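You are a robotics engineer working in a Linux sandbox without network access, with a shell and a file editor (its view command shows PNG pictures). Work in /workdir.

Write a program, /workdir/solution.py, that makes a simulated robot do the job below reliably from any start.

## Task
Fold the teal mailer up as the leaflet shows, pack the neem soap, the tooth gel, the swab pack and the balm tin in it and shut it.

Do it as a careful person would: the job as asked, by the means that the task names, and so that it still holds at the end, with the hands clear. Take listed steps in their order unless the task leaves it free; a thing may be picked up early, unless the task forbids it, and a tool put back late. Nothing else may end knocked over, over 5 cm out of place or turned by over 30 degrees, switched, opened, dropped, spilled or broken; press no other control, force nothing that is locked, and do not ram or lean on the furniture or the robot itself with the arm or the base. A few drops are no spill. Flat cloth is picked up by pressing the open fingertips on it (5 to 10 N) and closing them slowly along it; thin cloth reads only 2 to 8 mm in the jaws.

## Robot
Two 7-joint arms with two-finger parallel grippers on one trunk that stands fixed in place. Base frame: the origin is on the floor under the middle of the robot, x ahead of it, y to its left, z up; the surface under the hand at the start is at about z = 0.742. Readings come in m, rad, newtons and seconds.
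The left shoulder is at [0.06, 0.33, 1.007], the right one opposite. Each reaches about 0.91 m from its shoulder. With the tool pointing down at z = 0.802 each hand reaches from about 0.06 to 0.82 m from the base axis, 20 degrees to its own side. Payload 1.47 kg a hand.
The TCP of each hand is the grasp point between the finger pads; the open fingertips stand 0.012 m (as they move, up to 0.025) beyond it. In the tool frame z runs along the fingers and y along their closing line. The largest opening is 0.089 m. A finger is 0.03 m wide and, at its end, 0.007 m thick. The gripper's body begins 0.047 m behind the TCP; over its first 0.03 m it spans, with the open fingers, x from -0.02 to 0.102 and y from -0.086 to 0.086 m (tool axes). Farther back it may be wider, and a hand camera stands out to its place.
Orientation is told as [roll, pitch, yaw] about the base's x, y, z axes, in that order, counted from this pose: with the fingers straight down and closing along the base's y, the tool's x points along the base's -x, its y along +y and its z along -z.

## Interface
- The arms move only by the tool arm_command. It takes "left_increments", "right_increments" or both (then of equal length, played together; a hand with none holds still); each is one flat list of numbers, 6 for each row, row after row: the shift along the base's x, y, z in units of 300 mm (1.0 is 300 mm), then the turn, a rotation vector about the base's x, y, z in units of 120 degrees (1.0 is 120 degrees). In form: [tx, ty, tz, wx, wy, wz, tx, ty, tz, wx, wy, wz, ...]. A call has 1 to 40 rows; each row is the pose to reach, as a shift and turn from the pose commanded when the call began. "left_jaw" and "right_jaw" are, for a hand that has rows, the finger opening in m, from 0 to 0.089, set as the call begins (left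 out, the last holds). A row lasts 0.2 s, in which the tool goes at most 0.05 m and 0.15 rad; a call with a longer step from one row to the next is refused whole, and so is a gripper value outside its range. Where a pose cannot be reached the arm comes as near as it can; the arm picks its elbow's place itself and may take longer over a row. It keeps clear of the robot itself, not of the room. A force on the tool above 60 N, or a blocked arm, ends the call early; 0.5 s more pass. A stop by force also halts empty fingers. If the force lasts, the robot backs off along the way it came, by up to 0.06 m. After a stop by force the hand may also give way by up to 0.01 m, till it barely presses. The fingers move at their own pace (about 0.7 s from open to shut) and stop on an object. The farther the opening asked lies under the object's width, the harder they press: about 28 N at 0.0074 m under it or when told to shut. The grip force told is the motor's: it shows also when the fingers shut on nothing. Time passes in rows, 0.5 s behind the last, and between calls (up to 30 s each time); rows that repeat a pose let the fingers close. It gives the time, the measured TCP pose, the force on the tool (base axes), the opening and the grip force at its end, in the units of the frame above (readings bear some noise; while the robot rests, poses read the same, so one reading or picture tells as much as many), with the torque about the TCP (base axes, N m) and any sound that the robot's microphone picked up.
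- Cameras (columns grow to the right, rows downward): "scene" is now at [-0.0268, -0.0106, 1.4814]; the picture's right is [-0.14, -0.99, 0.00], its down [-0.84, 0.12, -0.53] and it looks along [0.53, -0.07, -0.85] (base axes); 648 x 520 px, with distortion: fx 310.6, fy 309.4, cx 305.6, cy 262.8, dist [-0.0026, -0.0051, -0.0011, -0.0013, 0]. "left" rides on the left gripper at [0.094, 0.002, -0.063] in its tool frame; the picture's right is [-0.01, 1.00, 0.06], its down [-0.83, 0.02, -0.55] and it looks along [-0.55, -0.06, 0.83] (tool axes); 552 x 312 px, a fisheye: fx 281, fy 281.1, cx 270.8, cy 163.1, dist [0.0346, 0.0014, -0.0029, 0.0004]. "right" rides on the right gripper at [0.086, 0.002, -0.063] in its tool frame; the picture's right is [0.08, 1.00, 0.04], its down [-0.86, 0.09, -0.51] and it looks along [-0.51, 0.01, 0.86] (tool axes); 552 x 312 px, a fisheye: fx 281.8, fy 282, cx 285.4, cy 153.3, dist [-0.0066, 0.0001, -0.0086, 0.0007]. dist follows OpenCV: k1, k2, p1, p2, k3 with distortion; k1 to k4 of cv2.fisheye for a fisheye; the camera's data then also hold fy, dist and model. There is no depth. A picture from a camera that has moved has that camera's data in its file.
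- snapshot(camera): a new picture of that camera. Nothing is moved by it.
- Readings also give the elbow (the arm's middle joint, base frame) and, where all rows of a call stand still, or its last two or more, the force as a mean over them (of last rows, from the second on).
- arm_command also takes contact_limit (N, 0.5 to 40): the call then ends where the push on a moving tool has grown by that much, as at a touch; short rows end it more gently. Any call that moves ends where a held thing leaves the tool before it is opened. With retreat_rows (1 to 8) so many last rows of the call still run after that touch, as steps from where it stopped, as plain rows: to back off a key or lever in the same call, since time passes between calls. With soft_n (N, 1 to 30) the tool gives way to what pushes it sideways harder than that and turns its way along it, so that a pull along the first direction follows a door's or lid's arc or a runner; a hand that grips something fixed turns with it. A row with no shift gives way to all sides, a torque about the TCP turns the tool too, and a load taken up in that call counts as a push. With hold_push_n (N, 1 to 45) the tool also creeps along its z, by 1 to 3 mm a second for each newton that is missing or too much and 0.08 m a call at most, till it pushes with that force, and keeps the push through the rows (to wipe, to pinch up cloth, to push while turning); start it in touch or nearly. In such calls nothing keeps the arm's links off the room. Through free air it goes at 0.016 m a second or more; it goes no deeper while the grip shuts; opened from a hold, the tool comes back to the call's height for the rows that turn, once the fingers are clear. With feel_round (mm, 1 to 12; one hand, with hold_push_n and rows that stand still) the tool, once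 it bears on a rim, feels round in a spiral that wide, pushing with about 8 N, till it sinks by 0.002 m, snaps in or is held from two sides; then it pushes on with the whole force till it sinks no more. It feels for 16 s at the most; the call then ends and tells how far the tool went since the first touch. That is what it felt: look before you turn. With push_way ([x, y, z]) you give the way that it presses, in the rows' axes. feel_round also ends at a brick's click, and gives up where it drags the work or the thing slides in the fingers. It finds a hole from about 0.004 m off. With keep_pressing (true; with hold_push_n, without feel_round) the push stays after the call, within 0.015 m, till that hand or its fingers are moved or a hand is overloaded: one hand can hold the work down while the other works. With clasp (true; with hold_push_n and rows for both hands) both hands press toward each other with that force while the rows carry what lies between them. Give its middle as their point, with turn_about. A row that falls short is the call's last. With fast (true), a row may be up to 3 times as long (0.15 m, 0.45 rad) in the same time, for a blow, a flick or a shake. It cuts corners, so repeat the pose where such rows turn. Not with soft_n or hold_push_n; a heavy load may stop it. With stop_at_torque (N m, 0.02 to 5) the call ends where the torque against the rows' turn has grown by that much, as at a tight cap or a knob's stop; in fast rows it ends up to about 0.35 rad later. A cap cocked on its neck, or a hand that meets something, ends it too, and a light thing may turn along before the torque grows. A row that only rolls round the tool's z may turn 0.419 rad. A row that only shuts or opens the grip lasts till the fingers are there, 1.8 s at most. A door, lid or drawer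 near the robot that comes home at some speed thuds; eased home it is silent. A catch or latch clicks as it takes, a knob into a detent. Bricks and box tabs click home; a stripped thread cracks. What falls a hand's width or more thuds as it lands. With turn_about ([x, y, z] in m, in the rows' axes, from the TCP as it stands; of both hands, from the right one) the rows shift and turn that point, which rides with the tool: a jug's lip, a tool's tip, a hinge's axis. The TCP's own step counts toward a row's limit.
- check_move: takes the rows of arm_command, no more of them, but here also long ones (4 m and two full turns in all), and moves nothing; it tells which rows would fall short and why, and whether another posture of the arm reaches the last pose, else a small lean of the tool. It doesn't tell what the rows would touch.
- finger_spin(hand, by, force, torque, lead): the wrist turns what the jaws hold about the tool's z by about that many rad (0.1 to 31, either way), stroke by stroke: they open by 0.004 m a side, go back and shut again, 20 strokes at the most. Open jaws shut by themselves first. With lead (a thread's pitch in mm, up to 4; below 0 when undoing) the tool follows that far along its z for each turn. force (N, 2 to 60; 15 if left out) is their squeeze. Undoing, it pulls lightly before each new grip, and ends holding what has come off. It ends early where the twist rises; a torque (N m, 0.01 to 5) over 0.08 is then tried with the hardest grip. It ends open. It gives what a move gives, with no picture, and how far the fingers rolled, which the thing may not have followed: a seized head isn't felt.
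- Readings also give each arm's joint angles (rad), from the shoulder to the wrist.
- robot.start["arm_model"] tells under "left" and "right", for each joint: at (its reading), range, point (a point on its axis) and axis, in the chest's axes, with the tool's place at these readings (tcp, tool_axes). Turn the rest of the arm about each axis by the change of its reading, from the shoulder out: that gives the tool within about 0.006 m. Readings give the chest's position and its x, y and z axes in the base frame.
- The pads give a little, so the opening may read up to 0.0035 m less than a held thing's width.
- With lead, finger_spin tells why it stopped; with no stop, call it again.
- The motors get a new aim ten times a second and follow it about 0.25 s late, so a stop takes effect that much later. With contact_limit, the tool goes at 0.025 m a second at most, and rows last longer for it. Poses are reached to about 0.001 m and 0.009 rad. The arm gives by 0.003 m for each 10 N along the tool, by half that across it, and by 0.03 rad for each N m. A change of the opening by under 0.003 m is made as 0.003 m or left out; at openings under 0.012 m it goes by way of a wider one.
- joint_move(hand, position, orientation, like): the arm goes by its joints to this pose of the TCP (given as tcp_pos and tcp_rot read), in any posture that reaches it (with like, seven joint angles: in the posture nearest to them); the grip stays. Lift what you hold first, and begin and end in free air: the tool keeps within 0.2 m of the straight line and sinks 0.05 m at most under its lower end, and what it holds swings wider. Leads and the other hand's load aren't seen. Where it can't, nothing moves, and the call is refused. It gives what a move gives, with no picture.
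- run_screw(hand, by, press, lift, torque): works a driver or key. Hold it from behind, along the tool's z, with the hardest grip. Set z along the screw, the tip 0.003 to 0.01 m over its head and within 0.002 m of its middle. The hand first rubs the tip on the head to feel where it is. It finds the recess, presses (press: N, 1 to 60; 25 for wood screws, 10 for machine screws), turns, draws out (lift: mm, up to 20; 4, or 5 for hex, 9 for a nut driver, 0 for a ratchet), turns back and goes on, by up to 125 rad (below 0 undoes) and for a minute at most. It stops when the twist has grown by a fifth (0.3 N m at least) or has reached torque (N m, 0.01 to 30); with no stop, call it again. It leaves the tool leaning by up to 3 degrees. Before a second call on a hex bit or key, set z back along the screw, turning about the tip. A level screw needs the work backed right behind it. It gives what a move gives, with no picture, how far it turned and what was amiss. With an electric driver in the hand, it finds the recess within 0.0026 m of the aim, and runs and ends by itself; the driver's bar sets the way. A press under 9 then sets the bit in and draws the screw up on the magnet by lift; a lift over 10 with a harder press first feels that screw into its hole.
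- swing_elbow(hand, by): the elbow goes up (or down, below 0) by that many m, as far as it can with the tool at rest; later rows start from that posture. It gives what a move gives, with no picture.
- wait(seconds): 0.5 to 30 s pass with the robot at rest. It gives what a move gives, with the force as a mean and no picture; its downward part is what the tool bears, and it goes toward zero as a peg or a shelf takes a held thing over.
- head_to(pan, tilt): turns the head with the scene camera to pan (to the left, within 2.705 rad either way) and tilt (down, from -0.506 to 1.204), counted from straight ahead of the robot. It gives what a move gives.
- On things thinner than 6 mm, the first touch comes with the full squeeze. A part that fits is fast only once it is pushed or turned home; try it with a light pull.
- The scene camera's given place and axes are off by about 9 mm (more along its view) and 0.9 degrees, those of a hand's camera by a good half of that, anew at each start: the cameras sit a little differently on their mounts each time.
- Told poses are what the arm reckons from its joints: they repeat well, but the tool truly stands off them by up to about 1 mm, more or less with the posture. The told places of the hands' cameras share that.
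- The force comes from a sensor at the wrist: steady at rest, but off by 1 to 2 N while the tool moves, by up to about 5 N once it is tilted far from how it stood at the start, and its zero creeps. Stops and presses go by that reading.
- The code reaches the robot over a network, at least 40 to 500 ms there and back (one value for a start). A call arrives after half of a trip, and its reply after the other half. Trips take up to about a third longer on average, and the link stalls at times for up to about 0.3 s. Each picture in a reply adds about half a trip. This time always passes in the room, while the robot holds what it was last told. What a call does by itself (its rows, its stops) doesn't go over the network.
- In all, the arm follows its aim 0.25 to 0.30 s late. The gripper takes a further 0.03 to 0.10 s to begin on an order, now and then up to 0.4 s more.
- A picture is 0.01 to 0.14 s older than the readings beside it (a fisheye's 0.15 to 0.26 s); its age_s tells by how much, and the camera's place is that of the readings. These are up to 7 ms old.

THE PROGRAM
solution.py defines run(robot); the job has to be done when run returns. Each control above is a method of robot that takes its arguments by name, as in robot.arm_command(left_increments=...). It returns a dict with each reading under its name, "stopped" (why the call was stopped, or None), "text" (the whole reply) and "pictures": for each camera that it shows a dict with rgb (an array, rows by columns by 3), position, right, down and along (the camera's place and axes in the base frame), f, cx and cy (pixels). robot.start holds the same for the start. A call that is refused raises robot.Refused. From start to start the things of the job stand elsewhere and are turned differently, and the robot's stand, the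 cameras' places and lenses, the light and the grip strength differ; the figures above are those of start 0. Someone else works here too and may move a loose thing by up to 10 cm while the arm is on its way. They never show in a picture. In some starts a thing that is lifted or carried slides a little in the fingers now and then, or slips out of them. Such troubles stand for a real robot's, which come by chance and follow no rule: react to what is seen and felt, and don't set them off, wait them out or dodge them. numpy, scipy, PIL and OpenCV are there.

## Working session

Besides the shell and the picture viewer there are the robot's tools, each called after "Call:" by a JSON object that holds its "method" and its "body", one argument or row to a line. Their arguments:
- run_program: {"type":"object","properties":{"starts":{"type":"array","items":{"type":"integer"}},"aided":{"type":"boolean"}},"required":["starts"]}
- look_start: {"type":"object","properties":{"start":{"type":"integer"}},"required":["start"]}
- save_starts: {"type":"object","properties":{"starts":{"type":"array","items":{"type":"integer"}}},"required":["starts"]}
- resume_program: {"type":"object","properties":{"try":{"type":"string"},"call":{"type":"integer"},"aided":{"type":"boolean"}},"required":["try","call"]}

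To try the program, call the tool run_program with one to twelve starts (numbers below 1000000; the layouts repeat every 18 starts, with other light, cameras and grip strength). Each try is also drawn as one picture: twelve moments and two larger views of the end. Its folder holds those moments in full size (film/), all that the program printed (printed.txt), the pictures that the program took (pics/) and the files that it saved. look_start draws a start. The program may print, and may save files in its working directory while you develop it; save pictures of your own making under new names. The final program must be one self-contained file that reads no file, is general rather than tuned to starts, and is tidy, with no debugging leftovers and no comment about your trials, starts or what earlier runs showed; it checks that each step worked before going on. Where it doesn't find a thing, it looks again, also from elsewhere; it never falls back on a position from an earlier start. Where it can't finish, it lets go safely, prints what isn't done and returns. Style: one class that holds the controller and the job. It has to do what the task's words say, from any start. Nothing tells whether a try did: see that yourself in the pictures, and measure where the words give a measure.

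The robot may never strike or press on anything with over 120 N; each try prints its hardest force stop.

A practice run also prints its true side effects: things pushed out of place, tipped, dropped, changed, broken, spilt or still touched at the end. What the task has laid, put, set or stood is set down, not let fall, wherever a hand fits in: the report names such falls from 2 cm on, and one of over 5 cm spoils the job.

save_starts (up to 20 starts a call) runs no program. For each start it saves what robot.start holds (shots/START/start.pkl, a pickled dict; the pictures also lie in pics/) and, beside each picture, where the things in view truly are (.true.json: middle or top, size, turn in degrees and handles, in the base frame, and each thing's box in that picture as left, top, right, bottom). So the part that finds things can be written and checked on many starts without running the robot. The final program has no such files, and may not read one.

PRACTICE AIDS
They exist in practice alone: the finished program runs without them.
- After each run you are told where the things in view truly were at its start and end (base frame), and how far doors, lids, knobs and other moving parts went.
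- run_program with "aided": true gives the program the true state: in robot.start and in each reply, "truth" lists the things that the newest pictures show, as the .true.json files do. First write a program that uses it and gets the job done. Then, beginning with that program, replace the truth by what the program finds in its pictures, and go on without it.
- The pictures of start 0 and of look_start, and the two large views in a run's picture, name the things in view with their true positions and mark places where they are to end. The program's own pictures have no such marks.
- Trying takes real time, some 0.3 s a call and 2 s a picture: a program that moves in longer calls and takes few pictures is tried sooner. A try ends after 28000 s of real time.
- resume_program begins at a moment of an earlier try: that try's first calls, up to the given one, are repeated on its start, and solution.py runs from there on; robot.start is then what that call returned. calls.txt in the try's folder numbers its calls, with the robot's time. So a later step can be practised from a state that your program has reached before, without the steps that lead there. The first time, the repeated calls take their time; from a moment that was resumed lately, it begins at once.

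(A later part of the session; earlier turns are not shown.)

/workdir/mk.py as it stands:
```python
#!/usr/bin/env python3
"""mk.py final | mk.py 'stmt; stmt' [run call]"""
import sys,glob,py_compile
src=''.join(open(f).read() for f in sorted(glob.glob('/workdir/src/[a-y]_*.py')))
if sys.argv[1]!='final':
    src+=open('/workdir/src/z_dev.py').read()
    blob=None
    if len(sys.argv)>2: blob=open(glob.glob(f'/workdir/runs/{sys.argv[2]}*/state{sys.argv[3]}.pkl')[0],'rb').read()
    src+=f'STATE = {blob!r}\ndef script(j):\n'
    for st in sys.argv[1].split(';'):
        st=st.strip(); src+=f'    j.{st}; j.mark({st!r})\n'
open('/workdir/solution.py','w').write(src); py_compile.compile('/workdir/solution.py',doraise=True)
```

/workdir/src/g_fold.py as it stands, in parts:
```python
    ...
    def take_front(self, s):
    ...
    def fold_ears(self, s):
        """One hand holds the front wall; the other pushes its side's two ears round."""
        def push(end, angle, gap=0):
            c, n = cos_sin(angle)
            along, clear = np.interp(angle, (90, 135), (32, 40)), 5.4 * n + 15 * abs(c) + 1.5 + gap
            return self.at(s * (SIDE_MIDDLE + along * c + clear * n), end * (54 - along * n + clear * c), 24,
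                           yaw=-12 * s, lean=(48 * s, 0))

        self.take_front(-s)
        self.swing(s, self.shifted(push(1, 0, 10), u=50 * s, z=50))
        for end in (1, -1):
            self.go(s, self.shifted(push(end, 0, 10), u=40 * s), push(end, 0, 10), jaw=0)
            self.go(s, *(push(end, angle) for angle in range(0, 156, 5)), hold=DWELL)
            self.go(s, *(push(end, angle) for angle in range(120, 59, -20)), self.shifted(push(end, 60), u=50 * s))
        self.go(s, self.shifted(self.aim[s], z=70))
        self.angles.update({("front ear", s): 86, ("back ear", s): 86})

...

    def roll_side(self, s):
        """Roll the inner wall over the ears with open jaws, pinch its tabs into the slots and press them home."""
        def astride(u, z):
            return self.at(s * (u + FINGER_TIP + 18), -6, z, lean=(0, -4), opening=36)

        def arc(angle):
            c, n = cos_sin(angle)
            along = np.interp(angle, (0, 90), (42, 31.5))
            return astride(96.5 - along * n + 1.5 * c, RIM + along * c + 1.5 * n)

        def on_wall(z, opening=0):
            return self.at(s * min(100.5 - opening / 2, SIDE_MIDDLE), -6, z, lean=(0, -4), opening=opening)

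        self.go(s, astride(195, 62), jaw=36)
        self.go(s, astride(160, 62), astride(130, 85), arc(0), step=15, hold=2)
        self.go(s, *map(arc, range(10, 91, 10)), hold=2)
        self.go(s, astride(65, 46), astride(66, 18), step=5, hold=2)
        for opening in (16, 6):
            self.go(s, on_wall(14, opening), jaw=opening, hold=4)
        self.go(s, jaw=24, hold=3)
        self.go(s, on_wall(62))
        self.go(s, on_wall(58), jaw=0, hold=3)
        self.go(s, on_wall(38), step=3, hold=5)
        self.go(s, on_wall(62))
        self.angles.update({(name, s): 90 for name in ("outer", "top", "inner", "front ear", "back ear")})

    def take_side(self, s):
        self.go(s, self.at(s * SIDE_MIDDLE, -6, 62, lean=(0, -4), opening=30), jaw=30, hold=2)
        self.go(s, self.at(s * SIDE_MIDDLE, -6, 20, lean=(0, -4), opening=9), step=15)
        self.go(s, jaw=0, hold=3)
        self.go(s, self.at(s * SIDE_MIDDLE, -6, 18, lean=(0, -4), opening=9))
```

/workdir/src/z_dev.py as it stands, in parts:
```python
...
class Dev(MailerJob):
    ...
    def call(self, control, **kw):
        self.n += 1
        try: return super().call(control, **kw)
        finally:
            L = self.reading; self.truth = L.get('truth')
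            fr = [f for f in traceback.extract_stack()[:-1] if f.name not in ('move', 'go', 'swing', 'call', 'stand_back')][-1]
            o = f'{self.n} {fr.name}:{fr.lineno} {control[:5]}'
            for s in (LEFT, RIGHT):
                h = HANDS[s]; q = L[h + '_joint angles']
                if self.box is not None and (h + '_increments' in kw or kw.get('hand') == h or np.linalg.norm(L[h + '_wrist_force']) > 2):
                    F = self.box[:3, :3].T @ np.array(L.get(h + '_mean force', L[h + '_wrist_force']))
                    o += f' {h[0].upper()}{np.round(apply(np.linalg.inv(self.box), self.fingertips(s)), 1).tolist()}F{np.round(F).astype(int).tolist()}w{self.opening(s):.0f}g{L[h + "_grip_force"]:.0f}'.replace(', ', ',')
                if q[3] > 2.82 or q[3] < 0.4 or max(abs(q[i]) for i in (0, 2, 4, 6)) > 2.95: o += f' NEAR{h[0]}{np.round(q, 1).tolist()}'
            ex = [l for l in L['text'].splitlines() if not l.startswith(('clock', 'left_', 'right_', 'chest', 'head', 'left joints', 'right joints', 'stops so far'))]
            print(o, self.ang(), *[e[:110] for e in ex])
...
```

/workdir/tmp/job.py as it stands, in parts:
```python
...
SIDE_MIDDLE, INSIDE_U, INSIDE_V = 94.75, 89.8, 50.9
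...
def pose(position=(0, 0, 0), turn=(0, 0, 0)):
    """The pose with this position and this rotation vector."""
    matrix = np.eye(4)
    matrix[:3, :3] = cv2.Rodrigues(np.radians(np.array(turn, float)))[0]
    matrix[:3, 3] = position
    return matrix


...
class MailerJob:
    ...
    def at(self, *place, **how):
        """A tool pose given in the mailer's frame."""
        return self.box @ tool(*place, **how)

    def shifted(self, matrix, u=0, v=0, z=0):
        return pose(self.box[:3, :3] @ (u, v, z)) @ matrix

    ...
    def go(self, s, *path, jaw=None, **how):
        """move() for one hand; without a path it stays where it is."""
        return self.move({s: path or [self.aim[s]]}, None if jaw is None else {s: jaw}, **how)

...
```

```bash
cd /workdir; ./lg 042 | grep -v "fold_front:" | tail -n +14
```

```text
133 fold_back:837 L[32,1,27]w0g18 NEARl[0, 0, 0, 2, 0, 0, -3] M[-1,-3,14]y0t14 Low=1
134 fold_back:838 L[32,0,3]F[-4,-2,17]w0g18 M[-1,-3,2]y0t0 BW=11 LID=9
135 fold_back:839 L[32,0,3]F[-4,-2,17]w0g17 R[61,91,169]F[0,1,0]w0g18 M[-1,-3,2]y0t0 BW=72 LID=11 TUCK=2
136 fold_back:840 L[32,0,3]F[-4,-2,17]w0g18 R[61,210,71]w0g17 M[-1,-3,2]y0t0 BW=32 LID=1
137 fold_back:841 L[-149,-0,80]w0g18 M[-1,-3,2]y0t0 Lwt=1
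138 fold_back:842 L[-173,0,28]w60g0 M[-1,-3,2]y0t0 
139 fold_back:843 L[-174,-1,11]F[-1,-3,27]w63g9 M[-1,-3,2]y0t0 
140 fold_back:845 L[-174,-1,11]F[-1,-3,27]w63g8 R[-14,33,34]F[0,2,2]w0g17 M[-1,-3,2]y0t0 BW=128
141 fold_back:846 L[-174,-1,11]F[-1,-3,27]w63g8 R[-14,26,26]F[1,2,8]w0g18 M[-1,-3,2]y0t0 BW=141 Lbe=-10
142 fold_back:847 L[-173,-1,11]F[-1,-4,27]w62g8 R[62,107,164]w0g17 M[-1,-3,2]y0t0 Lbe=-1
143 fold_back:848 L[-173,-1,70]w60g0 R[157,107,164]w0g17 M[-1,-3,2]y0t0  stopped in row 3 (left hand): the held thing left the tool; the commanded pose is now the measured one
144 fold_back:848 L[-174,0,108]w60g0 R[212,107,164]w0g18 M[-1,-3,2]y0t0 
145 fold_back:849 R[399,-70,235]w0g18 M[-1,-3,2]y0t0 BW=81
146 fold_back:849 L[-399,-70,239]w60g0 M[-1,-3,2]y0t0 
  locate 147 [407.8   0] -0.2 [0.69, 0.69] err [ 0.8 -0] -0.2 {} M[0,-1,2]y0t0 
## fold_back() call 147 t=349 {'FW': 85, 'Rfe': -12, 'Lfe': -12, 'Low': 1, 'Lwt': 1, 'Rwg': 2, 'BW': 81, 'LID': 1, 'TUCK': 2, 'Lbe': -1}
148 take_front:858 L[-71,-58,112]w60g0 M[0,-1,2]y0t0 
149 take_front:859 L[-29,-56,69]w36g0 M[0,-1,2]y0t0 
150 take_front:860 L[-29,-53,26]w36g0 M[0,-1,2]y0t0 
151 take_front:861 L[-29,-54,25]w3g19 M[-1,0,2]y0t0 
152 take_front:864 L[-29,-53,25]F[-1,-3,6]w3g19 M[-1,0,2]y0t0 FW=87
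153 fold_ears:879 L[-29,-52,25]F[0,-1,4]w3g19 R[177,80,73]F[1,0,0]w0g18 M[-1,1,2]y0t0 
154 fold_ears:881 L[-29,-52,25]F[0,-1,4]w3g19 R[127,80,23]F[1,0,0]w0g17 M[-1,1,2]y0t0 
155 fold_ears:882 L[-29,-52,25]F[0,-1,4]w3g19 R[66,21,24]F[1,-1,0]w0g18 M[-1,1,2]y0t0 BW=77 Rbe=144
156 fold_ears:882 L[-29,-52,25]F[0,-1,4]w3g19 R[66,21,24]F[1,-1,0]w0g17 M[-1,1,2]y0t0 
157 fold_ears:883 L[-29,-52,25]F[-1,-1,5]w3g19 R[172,32,24]F[1,0,-1]w0g17 M[-1,1,2]y0t0 Rbe=84
158 fold_ears:881 L[-29,-52,25]F[0,-1,5]w3g19 R[127,-79,23]F[1,0,0]w0g18 M[-1,1,2]y0t0 
159 fold_ears:882 L[-30,-52,25]F[-1,0,5]w3g19 R[65,-21,24]F[1,1,0]w0g17 M[-1,1,2]y0t0 Rfe=154
160 fold_ears:882 L[-30,-52,25]F[-1,0,5]w3g19 R[65,-21,24]F[1,0,0]w0g17 M[-1,1,2]y0t0 
161 fold_ears:883 L[-30,-52,25]F[-2,-1,5]w3g18 R[172,-33,23]F[1,0,-1]w0g17 M[-1,1,2]y0t0 Rfe=90
162 fold_ears:884 L[-30,-52,25]F[-2,-1,5]w3g19 R[173,-34,93]F[1,0,0]w0g18 M[-1,1,2]y0t0 
## fold_ears(1) call 162 t=402 {'FW': 87, 'Rfe': 90, 'Lfe': -12, 'Low': 1, 'Lwt': 1, 'Rwg': 2, 'BW': 77, 'LID': 1, 'TUCK': 2, 'Lbe': -1, 'Rbe': 84}
163 script:1024 L[-30,-52,25]F[-1,0,4]w3g20 R[400,-66,235]F[0,-1,0]w0g17 M[-1,1,2]y0t0 
## stand_back(1) call 163 t=409 {'FW': 87, 'Rfe': 90, 'Lfe': -12, 'Low': 1, 'Lwt': 1, 'Rwg': 2, 'BW': 77, 'LID': 1, 'TUCK': 2, 'Lbe': -1, 'Rbe': 84}
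164 leave_front:867 L[-29,-53,25]w30g0 M[-1,1,2]y0t0 
165 leave_front:868 L[-160,-58,110]F[1,0,0]w30g0 NEARl[0, -0, -0, 2, 0, 0, -2] M[-1,1,2]y0t0 
## leave_front(-1) call 165 t=412 {'FW': 87, 'Rfe': 90, 'Lfe': -12, 'Low': 1, 'Lwt': 1, 'Rwg': 2, 'BW': 77, 'LID': 1, 'TUCK': 2, 'Lbe': -1, 'Rbe': 84}
166 script:1026 L[-399,-68,235]w30g0 M[-1,1,2]y0t0 
## stand_back() call 166 t=414 {'FW': 87, 'Rfe': 90, 'Lfe': -12, 'Low': 1, 'Lwt': 1, 'Rwg': 2, 'BW': 77, 'LID': 1, 'TUCK': 2, 'Lbe': -1, 'Rbe': 84}
  locate 167 [409.4   1] 0.1 [0.64, 0.64] err [ 0.4 -0] 0.1 {} M[-1,0,2]y-0t0 
## locate() call 167 t=414 {'FW': 87, 'Rfe': 90, 'Lfe': -12, 'Low': 1, 'Lwt': 1, 'Rwg': 2, 'BW': 77, 'LID': 1, 'TUCK': 2, 'Lbe': -1, 'Rbe': 84}
168 take_front:858 R[69,-58,110]F[1,0,0]w0g18 M[-1,0,2]y-0t0 
169 take_front:859 R[29,-56,70]F[1,0,0]w36g0 M[-1,0,2]y-0t0 
170 take_front:860 R[29,-53,25]F[1,0,0]w36g0 M[-1,0,2]y-0t0 
171 take_front:861 R[29,-53,25]F[1,0,0]w3g19 M[-1,0,2]y-0t0 
172 take_front:864 R[29,-53,25]F[1,-2,5]w3g19 M[-1,0,2]y-0t0 
173 fold_ears:879 L[-176,80,74]w30g0 R[29,-53,25]F[1,-2,4]w3g19 M[-1,0,2]y-0t0 
174 fold_ears:881 L[-127,80,23]w0g18 R[29,-53,25]F[1,-1,4]w3g19 M[-1,0,2]y-0t0 
175 fold_ears:882 L[-66,21,24]F[0,-1,0]w0g18 R[29,-53,25]F[1,-1,4]w3g19 M[-1,1,2]y-0t0 Lbe=148
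176 fold_ears:882 L[-66,21,24]F[0,-1,0]w0g18 R[29,-53,25]F[1,-1,4]w3g20 M[-1,1,2]y-0t0 
177 fold_ears:883 L[-172,32,24]F[1,0,0]w0g18 R[29,-53,25]F[2,-1,4]w3g19 M[-1,1,2]y-0t0 Lbe=86
178 fold_ears:881 L[-127,-79,24]w0g18 R[29,-53,25]F[1,-1,4]w3g20 M[-1,1,2]y-0t0 
179 fold_ears:882 L[-65,-21,24]w0g18 R[30,-53,25]F[2,-1,4]w3g20 M[0,1,2]y-0t0 Lfe=155
180 fold_ears:882 L[-65,-21,24]w0g18 R[30,-53,25]F[2,-1,4]w3g19 M[0,1,2]y-0t0 
181 fold_ears:883 L[-172,-33,24]w0g18 R[30,-53,25]F[2,-1,4]w3g19 M[0,1,2]y-0t0 Lfe=91
182 fold_ears:884 L[-172,-33,93]F[1,0,0]w0g18 R[30,-53,25]F[2,-1,4]w3g19 M[0,1,2]y-0t0 
## fold_ears(-1) call 182 t=468 {'FW': 87, 'Rfe': 90, 'Lfe': 91, 'Low': 1, 'Lwt': 1, 'Rwg': 2, 'BW': 77, 'LID': 1, 'TUCK': 2, 'Lbe': 86, 'Rbe': 84}
183 raise_side:896 L[-222,-0,70]F[1,0,0]w0g18 R[29,-53,25]F[2,-1,4]w3g19 M[-1,1,2]y-0t0 
184 raise_side:897 R[34,-53,36]F[0,-1,-1]w3g19 M[1,1,18]y-0t8 Row=6
185 raise_side:898 L[-202,-0,14]w0g18 M[1,1,18]y-0t8 
186 raise_side:899 R[31,-53,25]F[5,-2,7]w3g19 M[0,1,2]y-0t0 Liw=6 Low=12 Lwt=6 Row=1
187 raise_side:900 L[-86,-0,87]F[-2,0,0]w0g16 R[31,-53,25]F[5,-1,7]w3g19 M[0,1,2]y-0t0 Lbe=92 Liw=14 Low=91 Lwt=26
188 raise_side:901 L[-214,-0,47]w0g18 R[31,-53,25]F[5,-1,7]w3g19 M[0,1,2]y-0t0 Lbe=86 Liw=1 Low=46 Lwt=10
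## raise_side(-1) call 188 t=487 {'FW': 87, 'Rfe': 90, 'Lfe': 91, 'Low': 46, 'Lwt': 10, 'Rwg': 2, 'BW': 77, 'LID': 1, 'TUCK': 2, 'Lbe': 86, 'Rbe': 84, 'Row': 1, 'Liw': 1}
189 roll_side:917 L[-219,-6,61]w36g0 R[31,-53,25]F[4,-1,7]w3g19 M[0,1,2]y-0t0 
190 roll_side:918 L[-123,-6,92]w36g0 R[31,-53,25]F[4,-1,7]w3g19 M[0,1,2]y-0t0 Lbe=88 Liw=3 Low=87 Lwt=14
191 roll_side:919 L[-88,-5,53]F[1,1,3]w36g0 R[30,-53,25]F[4,-1,7]w3g19 M[0,1,2]y-0t0 Lbe=93 Liw=41 Low=89 Lwt=57
192 roll_side:920 L[-89,-4,19]F[2,0,4]w36g0 R[30,-53,25]F[4,-1,7]w3g19 M[0,1,2]y-0t0 Lbe=90 Liw=95 Lwt=54
193 roll_side:922 L[-90,-5,17]F[1,-1,6]w22g12 R[29,-53,25]F[3,-1,6]w3g20 M[-1,1,2]y-0t0 Liw=111 Lwt=48
194 roll_side:922 L[-92,-5,16]F[3,0,5]w18g15 R[29,-53,25]F[3,-1,6]w3g19 M[-1,1,2]y-0t0 Liw=116
195 roll_side:923 L[-92,-5,16]F[1,0,1]w25g1 R[29,-53,25]F[3,-1,6]w3g18 M[-1,1,2]y-0t0 Liw=118 Lwt=42
196 roll_side:924 L[-94,-6,61]w24g0 R[29,-53,25]F[1,0,5]w3g20 M[-1,1,2]y-0t0 Lbe=86 Liw=74 Low=67 Lwt=32
197 roll_side:925 L[-94,-6,58]F[1,0,1]w0g17 R[29,-53,24]F[2,-1,6]w3g19 M[-1,1,2]y-0t0 Liw=81 Low=52 Lwt=34
198 roll_side:926 L[-85,-5,53]F[5,-11,31]w0g16 R[29,-53,24]F[1,0,5]w3g19 M[-1,1,2]y-0t0 Lbe=106 Liw=86 Low=62 Lwt=32
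199 roll_side:927 L[-94,-7,61]F[1,0,0]w0g17 R[29,-53,24]F[1,0,5]w3g19 M[-1,1,2]y-0t0 Lbe=86 Liw=79 Low=52
## roll_side(-1) call 199 t=514 {'FW': 87, 'Rfe': 90, 'Lfe': 91, 'Low': 52, 'Lwt': 32, 'Rwg': 2, 'BW': 77, 'LID': 1, 'TUCK': 2, 'Lbe': 86, 'Rbe': 84, 'Row': 1, 'Liw': 79}
200 take_side:931 L[-94,-6,61]F[1,0,0]w30g0 R[29,-53,24]F[2,-2,7]w3g19 M[-1,1,2]y-0t0 Liw=69 Lwt=30
201 take_side:932 L[-90,-3,27]F[4,0,11]w38g7 R[29,-53,24]F[2,-2,7]w3g19 M[-1,1,2]y-0t0 Lbe=112 Liw=81 Low=56 Lwt=40
202 take_side:933 L[-93,-4,23]F[0,1,7]w33g11 R[29,-53,24]F[2,-2,6]w3g19 M[-1,1,2]y-0t0 Lbe=102 Liw=83 Low=49
203 take_side:934 L[-92,-4,23]F[1,-1,12]w33g11 R[29,-53,24]F[1,-1,6]w3g19 M[-1,1,2]y-0t0 
## take_side(-1) call 203 t=525 {'FW': 87, 'Rfe': 90, 'Lfe': 91, 'Low': 49, 'Lwt': 40, 'Rwg': 2, 'BW': 77, 'LID': 1, 'TUCK': 2, 'Lbe': 102, 'Rbe': 84, 'Row': 1, 'Liw': 83}
204 leave_front:867 L[-92,-4,23]F[1,-1,12]w33g11 R[29,-53,25]F[1,0,-1]w30g0 M[-1,1,2]y-0t0 
205 leave_front:868 L[-92,-4,23]F[1,-1,12]w33g12 R[158,-57,110]F[1,-1,0]w30g0 NEARr[0, -0, -0, 2, 0, 0, -2] M[-1,1,2]y-0t0 BW=84 Liw=85 Lwt=38
## leave_front(1) call 205 t=530 {'FW': 87, 'Rfe': 90, 'Lfe': 91, 'Low': 49, 'Lwt': 38, 'Rwg': 2, 'BW': 84, 'LID': 1, 'TUCK': 2, 'Lbe': 102, 'Rbe': 84, 'Row': 1, 'Liw': 85}
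206 raise_side:896 L[-92,-4,23]F[1,0,10]w33g12 R[222,-0,71]F[1,0,-1]w30g0 M[-1,1,2]y-0t0 
207 raise_side:897 L[-96,-4,24]F[2,1,5]w33g12 M[-3,1,15]y-0t8 Lbe=100 Lfe=84
208 raise_side:898 L[-97,-4,23]F[1,1,4]w33g12 R[202,0,14]F[1,0,-1]w0g18 M[-1,1,2]y-0t0 Lbe=86 Liw=87 Low=39
209 raise_side:899 L[-95,-4,20]F[-5,0,11]w34g11 M[-1,1,2]y-0t0 Lbe=101 Lfe=99 Low=46
210 raise_side:900 L[-95,-4,20]F[-3,1,10]w34g11 R[86,-0,86]F[0,-1,0]w0g18 M[-1,1,2]y-0t0 
211 raise_side:901 L[-95,-4,20]F[-3,1,9]w34g11 R[213,0,47]F[1,0,-1]w0g18 M[-1,1,2]y-0t0 
## raise_side(1) call 211 t=546 {'FW': 87, 'Rfe': 90, 'Lfe': 99, 'Low': 46, 'Lwt': 38, 'Rwg': 2, 'BW': 84, 'LID': 1, 'TUCK': 2, 'Lbe': 101, 'Rbe': 84, 'Row': 1, 'Liw': 87}
212 roll_side:917 L[-94,-4,20]F[-2,0,10]w34g11 R[220,-6,61]F[0,-1,-1]w36g0 M[-1,1,2]y-0t0 
213 roll_side:918 L[-94,-4,20]F[-2,1,9]w34g11 R[122,-6,92]F[0,-1,0]w36g0 M[-1,1,2]y-0t0 Low=47
214 roll_side:919 L[-94,-4,20]F[-2,1,9]w34g11 R[90,-5,51]w36g0 M[-1,1,2]y-0t0 
215 roll_side:920 L[-94,-4,20]F[-1,1,8]w34g10 R[91,-6,18]w36g0 M[-1,1,2]y-0t0 
216 roll_side:922 L[-94,-4,20]F[-1,1,8]w34g11 R[92,-5,13]F[0,-1,0]w16g0 M[-1,1,2]y-0t0 
217 roll_side:922 L[-94,-4,20]F[-1,1,8]w34g11 R[94,-5,14]F[0,-1,0]w6g0 M[-1,1,2]y-0t0 Rbe=87
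218 roll_side:923 L[-94,-4,20]F[-1,1,8]w34g11 R[94,-5,13]F[0,-1,0]w24g0 M[-1,0,2]y-0t0 Rbe=84
219 roll_side:924 L[-94,-4,20]F[-1,1,8]w34g11 R[94,-6,61]F[0,-1,0]w24g0 M[-1,0,2]y-0t0 
220 roll_side:925 L[-94,-4,20]F[-1,1,8]w34g10 R[95,-5,57]F[0,-1,0]w0g18 M[-1,0,2]y-0t0 
221 roll_side:926 L[-94,-4,20]F[-1,1,8]w34g11 R[93,-3,41]F[0,2,4]w0g16 M[-1,0,2]y-0t0 Lfe=91
222 roll_side:927 L[-93,-4,19]F[0,1,8]w34g10 R[95,-6,62]w0g18 M[-1,-1,2]y-1t0 
## roll_side(1) call 222 t=572 {'FW': 87, 'Rfe': 90, 'Lfe': 91, 'Low': 47, 'Lwt': 38, 'Rwg': 2, 'BW': 84, 'LID': 1, 'TUCK': 2, 'Lbe': 101, 'Rbe': 84, 'Row': 1, 'Liw': 87}
## end call 222 t=572 {'FW': 87, 'Rfe': 90, 'Lfe': 91, 'Low': 47, 'Lwt': 38, 'Rwg': 2, 'BW': 84, 'LID': 1, 'TUCK': 2, 'Lbe': 101, 'Rbe': 84, 'Row': 1, 'Liw': 87}
```

```bash
cd /workdir; python - <<'E'
p='src/g_fold.py'; s=open(p).read()
s=s.replace("        self.take_front(-s)\n","")
a=s.index("    def take_side(self, s):")
s=s[:a]+'''    def side_grip(self, s, z):
        return self.at(s * SIDE_MIDDLE, 0, z, lean=(0, -8), opening=6)

    def take_side(self, s):
        """Grip a side wall, or the two ears there, and draw it down, which also pulls the walls upright."""
        self.go(s, self.shifted(self.side_grip(s, 75), u=50 * s), self.side_grip(s, 70), jaw=36)
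        self.go(s, self.side_grip(s, 24), step=15)
        self.go(s, jaw=0, hold=3)
        self.go(s, self.side_grip(s, 21 if self.angles["inner", s] else 10), step=3, hold=2)

    def leave_side(self, s):
        self.go(s, pose(3 * Z) @ self.aim[s], jaw=30, hold=2)
        self.go(s, self.side_grip(s, 75), self.shifted(self.side_grip(s, 100), u=80 * s))
'''
open(p,'w').write(s)
E
sed -i "s/or np.linalg.norm(L\[h + '_wrist_force'\]) > 2)/or np.linalg.norm(np.array(L[h + '_wrist_force']) - self.__dict__.setdefault('f0', {}).get(s, 0)) > 3)/; s/^\(                    \)F = self.box\[:3, :3\].T @ \(.*\)$/\1F = self.box[:3, :3].T @ \2; self.__dict__.setdefault('f0', {})[s] = np.array(L[h + '_wrist_force'])/" src/z_dev.py
./mk.py 'take_front(-1); fold_ears(1); take_side(1); leave_front(-1); fold_ears(-1); raise_side(-1); roll_side(-1); take_side(-1); leave_side(1); raise_side(1); roll_side(1); leave_side(-1); stand_back(); locate()' 042_start5 147
```

```text
(no output)
```

Call:
{"method": "resume_program", "body": {
  "try": "042_start5",
  "call": 147,
  "aided": true
}}

```text
start 5: the program ran to its end; ended at 573 s after 76 calls; force stops 0; side effects: none; picture: runs/043_start5/film.png
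truly, at the start (base frame, m): teal mailer middle [0.532, 0.162, 0.747], turned 99.0 degrees; neem soap middle [0.429, 0.418, 0.755], turned -14.0 degrees; teal mailer inside top [0.528, 0.161, 0.748], turned 99.0 degrees; tooth gel middle [0.574, -0.222, 0.754], turned 90.0 degrees; swab pack middle [0.556, 0.424, 0.755], turned 175.0 degrees; balm tin middle [0.459, -0.089, 0.754], turned 12.0 degrees; teal mailer left back ear middle [0.476, 0.034, 0.747], turned to 0.0 degrees (shut 90.0, open 0.0); teal mailer left lid wing middle [0.397, 0.034, 0.747], turned to 0.0 degrees (shut 90.0, open 0.0); teal mailer left inner wall middle [0.561, -0.014, 0.747], turned to 0.0 degrees (shut 90.0, open 0.0); teal mailer left wall top middle [0.556, 0.013, 0.747], turned to 0.0 degrees (shut 90.0, open 0.0); teal mailer left outer wall middle [0.552, 0.041, 0.747], turned to -0.0 degrees (shut 90.0, open 0.0); teal mailer right lid wing middle [0.364, 0.24, 0.747], turned to 0.0 degrees (shut 90.0, open 0.0); teal mailer right back ear middle [0.438, 0.266, 0.747], turned to 0.0 degrees (shut 90.0, open 0.0); teal mailer back wall middle [0.456, 0.15, 0.747], turned to -0.0 degrees (shut 90.0, open 0.0); teal mailer lid middle [0.382, 0.137, 0.747], turned to -0.0 degrees (shut 90.0, open 0.0); teal mailer left front ear middle [0.626, 0.058, 0.747], turned to -0.0 degrees (shut 90.0, open 0.0)
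truly, at the end (base frame, m): teal mailer middle [0.415, -0.007, 0.747], turned -96.0 degrees; neem soap middle [0.429, 0.418, 0.755], turned -14.0 degrees; teal mailer inside top [0.419, -0.008, 0.748], turned -96.0 degrees; tooth gel middle [0.499, -0.33, 0.754], turned 90.0 degrees; swab pack middle [0.567, 0.439, 0.755], turned 175.0 degrees; balm tin middle [0.421, -0.417, 0.754], turned 12.0 degrees; teal mailer right wall top middle [0.403, -0.135, 0.789], turned to 34.2 degrees (shut 90.0, open 0.0); teal mailer right lid wing middle [0.472, -0.118, 0.847], turned to 1.1 degrees (shut 90.0, open 0.0); teal mailer right inner wall middle [0.405, -0.115, 0.804], turned to 64.8 degrees (shut 90.0, open 0.0); teal mailer left inner wall middle [0.433, 0.17, 0.748], turned to 0.9 degrees (shut 90.0, open 0.0); teal mailer right outer wall middle [0.404, -0.12, 0.766], turned to 52.0 degrees (shut 90.0, open 0.0); teal mailer left wall top middle [0.43, 0.143, 0.747], turned to 0.7 degrees (shut 90.0, open 0.0); teal mailer left lid wing middle [0.492, 0.09, 0.847], turned to 0.2 degrees (shut 90.0, open 0.0); teal mailer right front ear middle [0.375, -0.099, 0.771], turned to 89.9 degrees (shut 90.0, open 0.0); teal mailer right back ear middle [0.439, -0.107, 0.773], turned to 84.8 degrees (shut 90.0, open 0.0); teal mailer left front ear middle [0.393, 0.092, 0.771], turned to 84.6 degrees (shut 90.0, open 0.0)
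truly, parts that move: teal mailer left back ear turns from 90 (shut) to 0 (open) degrees: 0 at the start, -9.8 to 152.9 on the way, 89.4 at the end; teal mailer left lid wing turns from 90 (shut) to 0 (open) degrees: 0 at the start, 0 to 0.2 on the way, 0.2 at the end; teal mailer left inner wall turns from 90 (shut) to 0 (open) degrees: 0 at the start, 0 to 1.3 on the way, 0.9 at the end; teal mailer left wall top turns from 90 (shut) to 0 (open) degrees: 0 at the start, -0.2 to 4 on the way, 0.7 at the end; teal mailer left outer wall turns from 90 (shut) to 0 (open) degrees: -0 at the start, -0.3 to 8.4 on the way, 0.6 at the end; teal mailer right lid wing turns from 90 (shut) to 0 (open) degrees: 0 at the start, 0 to 1.9 on the way, 1.1 at the end; teal mailer right back ear turns from 90 (shut) to 0 (open) degrees: 0 at the start, -0.6 to 145.1 on the way, 84.8 at the end; teal mailer back wall turns from 90 (shut) to 0 (open) degrees: -0 at the start, -0 to 140.7 on the way, 81.3 at the end
```

```bash
cd /workdir; ./lg 043 | grep -v "^##" | tail -n +15; tail -1 runs/043*/log.txt
```

```text
161 fold_ears:882 R[172,-33,24]F[1,0,-1]w0g17 M[-1,1,2]y0t0 Rfe=90
162 fold_ears:883 R[172,-33,93]F[1,0,-1]w0g17 M[-1,1,2]y0t0 
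163 take_side:934 R[96,-0,70]w36g0 NEARr[-0, -0, 1, 2, 1, 0, 3] M[-1,1,2]y0t0 
164 take_side:935 R[95,0,24]F[0,-1,0]w36g0 NEARr[-1, -0, 1, 2, 1, 0, 3] M[-1,1,2]y0t0 
165 take_side:936 R[94,0,24]F[-1,-1,0]w3g20 NEARr[-1, -0, 1, 2, 1, 0, 3] M[-1,1,2]y0t0 Rbe=88 Rfe=88
166 take_side:937 L[-30,-51,25]F[0,3,4]w4g20 R[93,0,19]F[1,-8,24]w3g19 NEARr[-1, -0, 1, 2, 1, 0, 3] M[-1,1,2]y0t0 BW=80 FW=89
167 leave_front:867 L[-29,-53,25]w30g0 R[93,0,15]F[0,-5,13]w3g19 NEARr[-1, -0, 1, 2, 1, 0, 3] M[-1,1,2]y0t0 BW=85 FW=93
168 leave_front:868 L[-159,-58,109]w30g0 NEARl[0, -0, -0, 2, 0, 0, -2] NEARr[-1, -0, 1, 2, 1, 0, 3] M[-1,1,2]y0t0 
169 fold_ears:878 L[-176,80,74]w30g0 NEARr[-1, -0, 1, 2, 1, 0, 3] M[-1,1,2]y0t0 
170 fold_ears:880 L[-127,80,23]w0g18 NEARr[-1, -0, 1, 2, 1, 0, 3] M[-1,1,2]y0t0 
171 fold_ears:881 L[-65,21,24]w0g18 NEARr[-1, -0, 1, 2, 1, 0, 3] M[-1,1,2]y0t0 Lbe=153
172 fold_ears:881 L[-65,21,24]F[0,-1,0]w0g18 NEARr[-1, -0, 1, 2, 1, 0, 3] M[-1,1,2]y0t0 
173 fold_ears:882 L[-172,32,24]w0g18 NEARr[-1, -0, 1, 2, 1, 0, 3] M[-1,1,2]y0t0 Lbe=90
174 fold_ears:880 L[-127,-80,24]F[1,0,0]w0g18 NEARr[-1, -0, 1, 2, 1, 0, 3] M[-1,1,2]y0t0 
175 fold_ears:881 L[-65,-21,24]F[0,1,0]w0g18 R[99,1,14]F[9,-1,10]w6g21 NEARr[-1, -0, 1, 2, 1, 0, 3] M[16,6,2]y-2t0 Lfe=166 Rbe=105 Rfe=105
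176 fold_ears:881 L[-65,-21,24]F[0,1,0]w0g18 NEARr[-1, -0, 1, 2, 1, 0, 3] M[16,6,2]y-2t0 
177 fold_ears:882 L[-172,-33,24]F[1,0,0]w0g18 NEARr[-1, -0, 1, 2, 1, 0, 3] M[16,6,2]y-2t0 
178 fold_ears:883 L[-173,-33,94]F[1,0,0]w0g18 NEARr[-1, -0, 1, 2, 1, 0, 3] M[16,6,2]y-3t0 Row=2
179 raise_side:895 L[-222,-0,71]F[1,0,0]w0g18 NEARr[-1, -0, 1, 2, 1, 0, 3] M[15,6,2]y-3t0 
180 raise_side:896 R[98,1,15]F[3,-1,7]w6g21 M[15,8,12]y-3t6 Row=6
181 raise_side:897 L[-202,-1,14]w0g18 M[15,8,12]y-3t6 
182 raise_side:898 R[97,2,14]F[6,-2,14]w6g21 NEARr[-1, -0, 1, 2, 1, 0, 3] M[14,8,2]y-4t0 Row=3
183 raise_side:899 L[-86,-0,86]w0g18 NEARr[-1, -0, 1, 2, 1, 0, 3] M[14,8,2]y-4t0 Lfe=99
184 raise_side:900 L[-213,-0,47]w0g17 NEARr[-1, -0, 1, 2, 1, 0, 3] M[14,8,2]y-4t0 
185 roll_side:916 L[-219,-6,61]w36g0 NEARr[-1, -0, 1, 2, 1, 0, 3] M[14,8,2]y-4t0 
186 roll_side:917 L[-122,-6,92]F[1,0,0]w36g0 NEARr[-1, -0, 1, 2, 1, 0, 3] M[14,8,2]y-4t0 
187 roll_side:918 L[-89,-6,51]F[1,0,0]w36g0 NEARr[-1, -0, 1, 2, 1, 0, 3] M[14,8,2]y-4t0 
188 roll_side:919 L[-90,-6,17]w36g0 NEARr[-1, -0, 1, 2, 1, 0, 3] M[14,8,2]y-4t0 
189 roll_side:921 L[-90,-5,14]F[3,0,2]w16g2 R[95,2,13]F[2,-1,12]w5g21 NEARr[-1, -0, 1, 2, 1, 0, 3] M[11,9,2]y-4t0 Lfe=93 Rfe=103
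190 roll_side:921 L[-93,-6,14]F[4,-1,0]w7g3 NEARr[-1, -0, 1, 2, 1, 0, 3] M[10,9,2]y-4t0 Lfe=79 Rbe=103 Row=1
191 roll_side:922 L[-92,-6,14]F[1,0,0]w24g0 NEARr[-1, -0, 1, 2, 1, 0, 3] M[10,9,2]y-4t0 
192 roll_side:923 L[-94,-6,61]w24g0 NEARr[-1, -0, 1, 2, 1, 0, 3] M[10,9,2]y-4t0 
193 roll_side:924 L[-94,-6,57]F[1,0,0]w0g16 NEARr[-1, -0, 1, 2, 1, 0, 3] M[10,9,2]y-4t0 
194 roll_side:925 L[-95,-5,45]F[-4,-4,16]w0g16 NEARr[-1, -0, 1, 2, 1, 0, 3] M[10,9,2]y-4t0 Lfe=83
195 roll_side:926 L[-94,-6,61]F[1,0,0]w0g16 NEARr[-1, -0, 1, 2, 1, 0, 3] M[10,9,2]y-4t0 Rfe=101
196 take_side:934 L[-95,-0,70]F[1,0,0]w36g0 NEARr[-1, -0, 1, 2, 1, 0, 3] M[10,9,2]y-4t0 
197 take_side:935 L[-94,0,24]F[1,0,0]w36g0 NEARr[-1, -0, 1, 2, 1, 0, 3] M[10,9,2]y-4t0 Rbe=102
198 take_side:936 L[-93,0,24]F[3,1,0]w3g19 R[96,0,12]F[3,-3,10]w4g19 NEARr[-1, -0, 1, 2, 1, 0, 3] M[7,9,2]y-4t0 Lfe=86 Rbe=96 Rfe=95
199 take_side:937 L[-93,1,23]F[3,-1,4]w3g19 NEARr[-1, -0, 1, 2, 1, 0, 3] M[7,9,2]y-4t0 
200 leave_side:940 R[94,0,11]F[1,-1,0]w30g0 NEARr[-1, -0, 1, 2, 1, 0, 3] M[7,9,2]y-4t0 Rbe=85 Rfe=90
201 leave_side:941 R[174,0,99]F[1,-1,0]w30g0 M[6,9,2]y-4t0 
202 raise_side:895 R[221,0,70]F[1,0,0]w30g0 M[6,9,2]y-5t0 BW=81
203 raise_side:896 L[-98,0,24]F[1,0,1]w3g19 M[4,6,16]y-6t8 Low=8
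204 raise_side:897 R[201,-0,14]F[1,0,-1]w0g18 M[4,6,16]y-5t8 
205 raise_side:898 L[-95,0,23]F[-3,-3,10]w3g19 M[6,7,2]y-5t0 Low=1 Riw=6 Row=14 Rwt=7
206 raise_side:899 R[86,-0,87]F[2,-1,0]w0g18 M[6,7,2]y-5t0 Rbe=90 Riw=13 Row=91 Rwt=30
207 raise_side:900 R[213,0,47]F[1,0,-1]w0g18 M[6,7,2]y-5t0 Riw=1 Row=46 Rwt=12
208 roll_side:916 R[219,-5,62]F[1,0,0]w36g0 M[6,7,2]y-5t0 
209 roll_side:917 R[122,-6,92]F[1,0,0]w36g0 M[6,7,2]y-5t0 Riw=4 Row=87 Rwt=17
210 roll_side:918 R[87,-5,53]F[-1,1,3]w36g1 M[6,7,2]y-5t0 Riw=33 Row=90 Rwt=61
211 roll_side:919 R[90,-5,19]F[-1,0,2]w36g1 M[6,7,2]y-5t0 Rfe=94 Riw=87
212 roll_side:921 R[96,-6,16]F[7,-2,8]w18g4 M[6,7,2]y-5t0 Riw=107
213 roll_side:921 R[99,-6,15]F[9,-2,8]w11g12 M[6,7,2]y-5t0 Rfe=90 Riw=116 Rwt=63
214 roll_side:922 R[99,-6,15]F[-1,-1,0]w24g1 M[6,7,2]y-5t0 Riw=108 Rwt=60
215 roll_side:923 R[94,-6,61]F[0,-1,-1]w24g0 M[6,8,2]y-5t0 Riw=92 Rwt=55
216 roll_side:924 R[95,-5,57]F[1,-1,0]w0g18 M[6,8,2]y-5t0 Riw=83 Row=87 Rwt=52
217 roll_side:925 R[87,-2,47]F[-6,-1,14]w0g18 M[6,8,2]y-5t0 Rbe=89 Riw=88 Rwt=58
218 roll_side:926 L[-92,1,23]F[2,-1,7]w3g18 R[95,-5,62]F[1,-1,0]w0g17 M[8,7,2]y-6t0 Rbe=85 Riw=71 Row=59 Rwt=36
219 leave_side:940 L[-94,0,22]F[1,0,0]w30g0 M[8,7,2]y-6t0 
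220 leave_side:941 L[-174,0,100]F[1,0,0]w30g0 M[8,7,2]y-6t0 FW=86
221 script:1040 R[400,-66,235]w0g17 M[8,7,2]y-6t0 
222 script:1040 L[-399,-68,235]F[1,0,0]w30g0 M[8,7,2]y-6t0 Riw=65 Row=52 Rwt=34
  locate 223 [416.3 -10] -4.7 [0.41, 0.41] err [ 1.3 -3] 1.3 {} M[-4,-2,2]y-1t0 
## end call 223 t=572 {'Lfe': 86, 'FW': 86, 'BW': 81, 'Rfe': 90, 'Rbe': 85, 'Lbe': 90, 'Row': 52, 'Low': 1, 'Riw': 65, 'Rwt': 34}
```

```bash
cd /workdir; python - <<'E'
p='src/g_fold.py'; s=open(p).read()
s=s.replace("def roll_side(self, s):","def roll_side(self, s, near=31.5):")
s=s.replace("along = np.interp(angle, (0, 90), (42, 31.5))","along = np.interp(angle, (0, 50), (36, near))")
s=s.replace("        self.go(s, *map(arc, range(10, 91, 10)), hold=2)\n","        for a in (30, 60, 90): self.go(s, *map(arc, range(a - 20, a + 1, 5)), hold=2)\n        self.go(s, arc(100), hold=4)\n")
open(p,'w').write(s)
E
./mk.py 'roll_side(-1, 21)' 042_start5 188
```

```text
(no output)
```

Call:
{"method": "resume_program", "body": {
  "try": "042_start5",
  "call": 188,
  "aided": true
}}

```text
start 5: the program ran to its end; ended at 523 s after 15 calls; force stops 0; side effects: parcel front is still touched; parcel left inner is still touched; picture: runs/044_start5/film.png
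truly, at the start (base frame, m): teal mailer middle [0.532, 0.162, 0.747], turned 99.0 degrees; neem soap middle [0.429, 0.418, 0.755], turned -14.0 degrees; teal mailer inside top [0.528, 0.161, 0.748], turned 99.0 degrees; tooth gel middle [0.574, -0.222, 0.754], turned 90.0 degrees; swab pack middle [0.556, 0.424, 0.755], turned 175.0 degrees; balm tin middle [0.459, -0.089, 0.754], turned 12.0 degrees; teal mailer left back ear middle [0.476, 0.034, 0.747], turned to 0.0 degrees (shut 90.0, open 0.0); teal mailer left lid wing middle [0.397, 0.034, 0.747], turned to 0.0 degrees (shut 90.0, open 0.0); teal mailer left inner wall middle [0.561, -0.014, 0.747], turned to 0.0 degrees (shut 90.0, open 0.0); teal mailer left wall top middle [0.556, 0.013, 0.747], turned to 0.0 degrees (shut 90.0, open 0.0); teal mailer left outer wall middle [0.552, 0.041, 0.747], turned to -0.0 degrees (shut 90.0, open 0.0); teal mailer right lid wing middle [0.364, 0.24, 0.747], turned to 0.0 degrees (shut 90.0, open 0.0); teal mailer right back ear middle [0.438, 0.266, 0.747], turned to 0.0 degrees (shut 90.0, open 0.0); teal mailer back wall middle [0.456, 0.15, 0.747], turned to -0.0 degrees (shut 90.0, open 0.0); teal mailer lid middle [0.382, 0.137, 0.747], turned to -0.0 degrees (shut 90.0, open 0.0); teal mailer left front ear middle [0.626, 0.058, 0.747], turned to -0.0 degrees (shut 90.0, open 0.0)
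truly, at the end (base frame, m): teal mailer middle [0.41, 0.001, 0.747], turned -90.0 degrees; neem soap middle [0.429, 0.418, 0.755], turned -14.0 degrees; teal mailer inside top [0.414, 0.001, 0.748], turned -90.0 degrees; swab pack middle [0.567, 0.439, 0.755], turned 175.0 degrees; balm tin middle [0.421, -0.417, 0.754], turned 12.0 degrees; teal mailer left inner wall middle [0.41, 0.091, 0.813], turned to 15.9 degrees (shut 90.0, open 0.0); teal mailer left wall top middle [0.411, 0.112, 0.796], turned to 54.4 degrees (shut 90.0, open 0.0); teal mailer front wall middle [0.356, 0.001, 0.771], turned to 87.2 degrees (shut 90.0, open 0.0); teal mailer right front ear middle [0.379, -0.094, 0.771], turned to 90.3 degrees (shut 90.0, open 0.0); teal mailer left outer wall middle [0.411, 0.107, 0.77], turned to 72.4 degrees (shut 90.0, open 0.0); teal mailer left front ear middle [0.379, 0.096, 0.771], turned to 90.0 degrees (shut 90.0, open 0.0); teal mailer left back ear middle [0.447, 0.097, 0.775], turned to 86.8 degrees (shut 90.0, open 0.0); teal mailer left lid wing middle [0.487, 0.105, 0.845], turned to 0.2 degrees (shut 90.0, open 0.0); teal mailer right outer wall middle [0.41, -0.122, 0.747], turned to 1.0 degrees (shut 90.0, open 0.0); teal mailer right back ear middle [0.446, -0.096, 0.775], turned to 84.5 degrees (shut 90.0, open 0.0); teal mailer back wall middle [0.469, 0.001, 0.771], turned to 75.8 degrees (shut 90.0, open 0.0)
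truly, parts that move: teal mailer left back ear turns from 90 (shut) to 0 (open) degrees: 0 at the start, -0.6 to 148.2 on the way, 86.8 at the end; teal mailer left lid wing turns from 90 (shut) to 0 (open) degrees: 0 at the start, 0 to 0.2 on the way, 0.2 at the end; teal mailer left inner wall turns from 90 (shut) to 0 (open) degrees: 0 at the start, 0 to 25.8 on the way, 15.9 at the end; teal mailer left wall top turns from 90 (shut) to 0 (open) degrees: 0 at the start, -0.1 to 70.6 on the way, 54.4 at the end; teal mailer left outer wall turns from 90 (shut) to 0 (open) degrees: -0 at the start, -0.3 to 90.8 on the way, 72.4 at the end; teal mailer right lid wing turns from 90 (shut) to 0 (open) degrees: 0 at the start, 0 to 1.2 on the way, 1.2 at the end; teal mailer right back ear turns from 90 (shut) to 0 (open) degrees: 0 at the start, -0.6 to 144.8 on the way, 84.5 at the end; teal mailer back wall turns from 90 (shut) to 0 (open) degrees: -0 at the start, -0 to 81.2 on the way, 75.8 at the end
```

```bash
cd /workdir; ./lg 044 | grep -v "^##"
```

```text
runs/044_start5
189 roll_side:916 L[-219,-5,61]w36g0 R[30,-53,25]F[3,-1,6]w3g19 M[0,1,2]y-0t0 BW=74 FW=87 Lfe=90 Low=46 Lwt=10 Rbe=84 Rfe=90
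190 roll_side:917 L[-122,-6,86]w36g0 M[0,1,2]y-0t0 Lbe=89 Liw=3 Low=88 Lwt=14
191 roll_side:918 L[-109,-6,75]F[-1,0,2]w36g0 M[0,1,2]y-0t0 Lbe=92 Liw=11 Low=90 Lwt=25
192 roll_side:918 L[-103,-5,64]F[-1,1,4]w36g0 M[0,1,2]y-0t0 Lwt=39
193 roll_side:918 L[-99,-5,55]F[1,0,6]w38g0 M[0,1,2]y-0t0 Lbe=95 Lwt=50
194 roll_side:919 L[-99,-5,51]F[1,0,6]w38g0 M[0,1,2]y-0t0 Lwt=56
195 roll_side:920 L[-89,-4,22]F[0,1,8]w41g3 M[0,1,2]y-0t0 Lbe=92 Liw=26 Low=87 Lwt=69
196 roll_side:922 L[-92,-4,19]F[-1,0,10]w34g9 M[0,1,2]y-0t0 Lbe=97 Low=89
197 roll_side:922 L[-93,-4,18]F[0,1,8]w34g9 M[0,1,2]y-0t0 Lbe=94 Low=87
198 roll_side:923 L[-93,-4,18]F[1,0,0]w34g10 M[0,1,2]y-0t0 
199 roll_side:924 L[-94,-6,61]w34g9 R[30,-53,25]F[2,0,-1]w3g19 M[0,1,2]y-0t0 Lbe=87 Liw=13 Low=80 Lwt=42 stopped in row 2 (left hand): the held thing left the tool; the commanded pose is now the measured one
200 roll_side:924 L[-95,-5,62]w34g8 R[30,-53,24]F[5,-3,7]w3g20 M[0,1,2]y-0t0 
201 roll_side:925 L[-95,-5,58]F[0,0,2]w34g7 M[0,1,2]y-0t0 Lwt=52
202 roll_side:926 L[-94,-4,41]F[-3,1,7]w40g3 M[0,1,2]y-0t0 Lbe=100 Lfe=96 Liw=19 Low=91 Lwt=66
203 roll_side:927 L[-94,-6,62]F[0,-1,2]w36g8 M[0,1,2]y-0t0 Lbe=87 Lfe=90 Liw=15 Low=76 Lwt=50
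```

```bash
cd /workdir; for r in 026 027 028; do echo $r; grep -hE "up105|up |free|A0|A90|dwell| in |z35|z18|w16|w6|pressed" runs/${r}_*/log.txt | cut -c1-250 | tail -22; done
```

```text
026
[88 dwell] L[-104.3,0.9,51.7] F[4.0,-1.0,9.2] w36.7 R[29.0,-53.5,25.0] F[2.0,-1.3,6.5] w2.9 M[-1, 0, 2] y0 t0 BW=81 FW=88 Lbe=88 Lfe=89 Liw=29 Low=82 Lwg=1 Lwt=79 Rbe=80 Rfe=85 Row=1
[91 z35] L[-88.6,-0.1,36.9] F[2.6,0.7,6.1] w37.6 R[28.9,-53.5,24.9] F[1.8,-1.3,6.4] w2.9 M[-1, 0, 2] y0 t0 FW=88 Lbe=89 Lfe=89 Liw=50 Low=87 Lwg=1 Lwt=83 Rbe=80 Rfe=85 Row=1
[94 w16] L[-92.8,-1.2,17.6] F[2.3,-0.1,0.0] w16.7 R[28.3,-53.5,24.8] F[0.7,-0.9,6.0] w2.9 M[-1, 0, 2] y0 t0 FW=88 Lbe=89 Lfe=89 Liw=90 Low=89 Lwg=1 Lwt=79 Rbe=80 Rfe=85 Row=1
027
[94 start] L[-92.7,-1.0,17.8] F[2.3,-0.1,0.0] w16.7 R[28.3,-53.5,24.8] F[0.7,-0.9,6.0] w2.9 M[-1, 0, 2] y0 t0 FW=88 Lbe=89 Lfe=89 Liw=90 Low=89 Lwg=1 Lwt=79 Rbe=80 Rfe=85 Row=1
028
[116 free] L[-94.4,0.5,19.7] F[-1.4,-1.2,5.6] w9.5 R[213.2,-0.8,47.1] F[0.3,-0.7,0.5] w30.1 M[0, 0, 2] y0 t0 BW=88 FW=88 Lfe=90 Liw=91 Low=90 Lwt=89 Riw=1 Row=45 Rwt=10
[118 A0] L[-94.2,0.4,19.5] F[-0.7,-1.4,5.6] w9.5 R[123.3,-3.5,92.6] F[0.6,-0.0,-0.0] w36.0 M[0, 0, 3] y0 t0 Lfe=90 Liw=91 Low=90 Lwt=89 Rfe=89 Riw=3 Row=87 Rwg=9 Rwt=13
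[119 A90] L[-94.2,0.5,19.4] F[-0.6,-1.1,5.3] w9.5 R[90.3,-2.3,52.2] F[-0.1,0.5,2.3] w36.0 M[0, 0, 2] y0 t0 Lfe=89 Liw=91 Low=90 Lwt=89 Rbe=89 Rfe=89 Riw=11 Row=86 Rwg=9 Rwt=85
[120 dwell] L[-94.2,0.4,19.2] F[-0.2,-0.1,4.6] w9.5 R[102.9,-2.5,50.5] F[-2.0,-3.3,11.4] w36.7 M[0, 0, 2] y0 t0 Lfe=89 Liw=91 Low=90 Lwt=89 Rbe=88 Rfe=88 Riw=13 Row=73 Rwg=9 Rwt=94
[122 z35] L[-94.2,0.4,18.9] F[0.4,0.9,4.6] w9.5 R[90.0,-1.3,39.2] F[-0.1,-0.9,9.4] w37.6 M[0, 0, 2] y0 t0 Lfe=89 Liw=91 Low=90 Lwt=89 Rbe=89 Rfe=89 Riw=59 Row=81 Rwg=9 Rwt=68
STOPPED stopped in row 3 (right hand): the held thing left the tool; the comma
[124 z18] L[-94.1,0.3,18.9] F[0.1,-0.3,0.5] w9.5 R[90.4,-2.8,18.6] F[-0.8,-0.0,1.2] w35.6 M[0, 0, 2] y0 t0 Lfe=89 Liw=91 Low=90 Lwt=89 Rbe=89 Rfe=89 Riw=63 Row=88 Rwt=87
[125 w16] L[-93.7,0.4,18.8] F[1.4,0.4,0.3] w9.5 R[91.6,-3.0,15.9] F[-1.4,-1.1,4.1] w19.6 M[1, 0, 2] y0 t0 Lfe=89 Liw=91 Low=90 Lwt=89 Rbe=89 Rfe=89 Riw=78 Row=89 Rwt=86
[126 w6] L[-94.2,0.4,18.8] F[0.8,0.7,0.4] w9.5 R[95.6,-2.8,15.7] F[0.6,-1.7,6.1] w9.5 M[0, 0, 2] y0 t0 Lfe=89 Liw=91 Low=90 Lwt=89 Rbe=90 Rfe=90 Riw=105 Row=90 Rwt=75
[130 pressed] L[-94.2,0.3,18.8] F[-0.3,1.5,0.4] w9.5 R[92.4,0.6,51.1] F[3.2,-6.0,25.8] w0.0 M[0, 0, 2] y0 t0 Lfe=89 Liw=91 Low=90 Lwt=89 Rbe=90 Rfe=90 Riw=87 Row=90 Rwg=9 Rwt=94
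```

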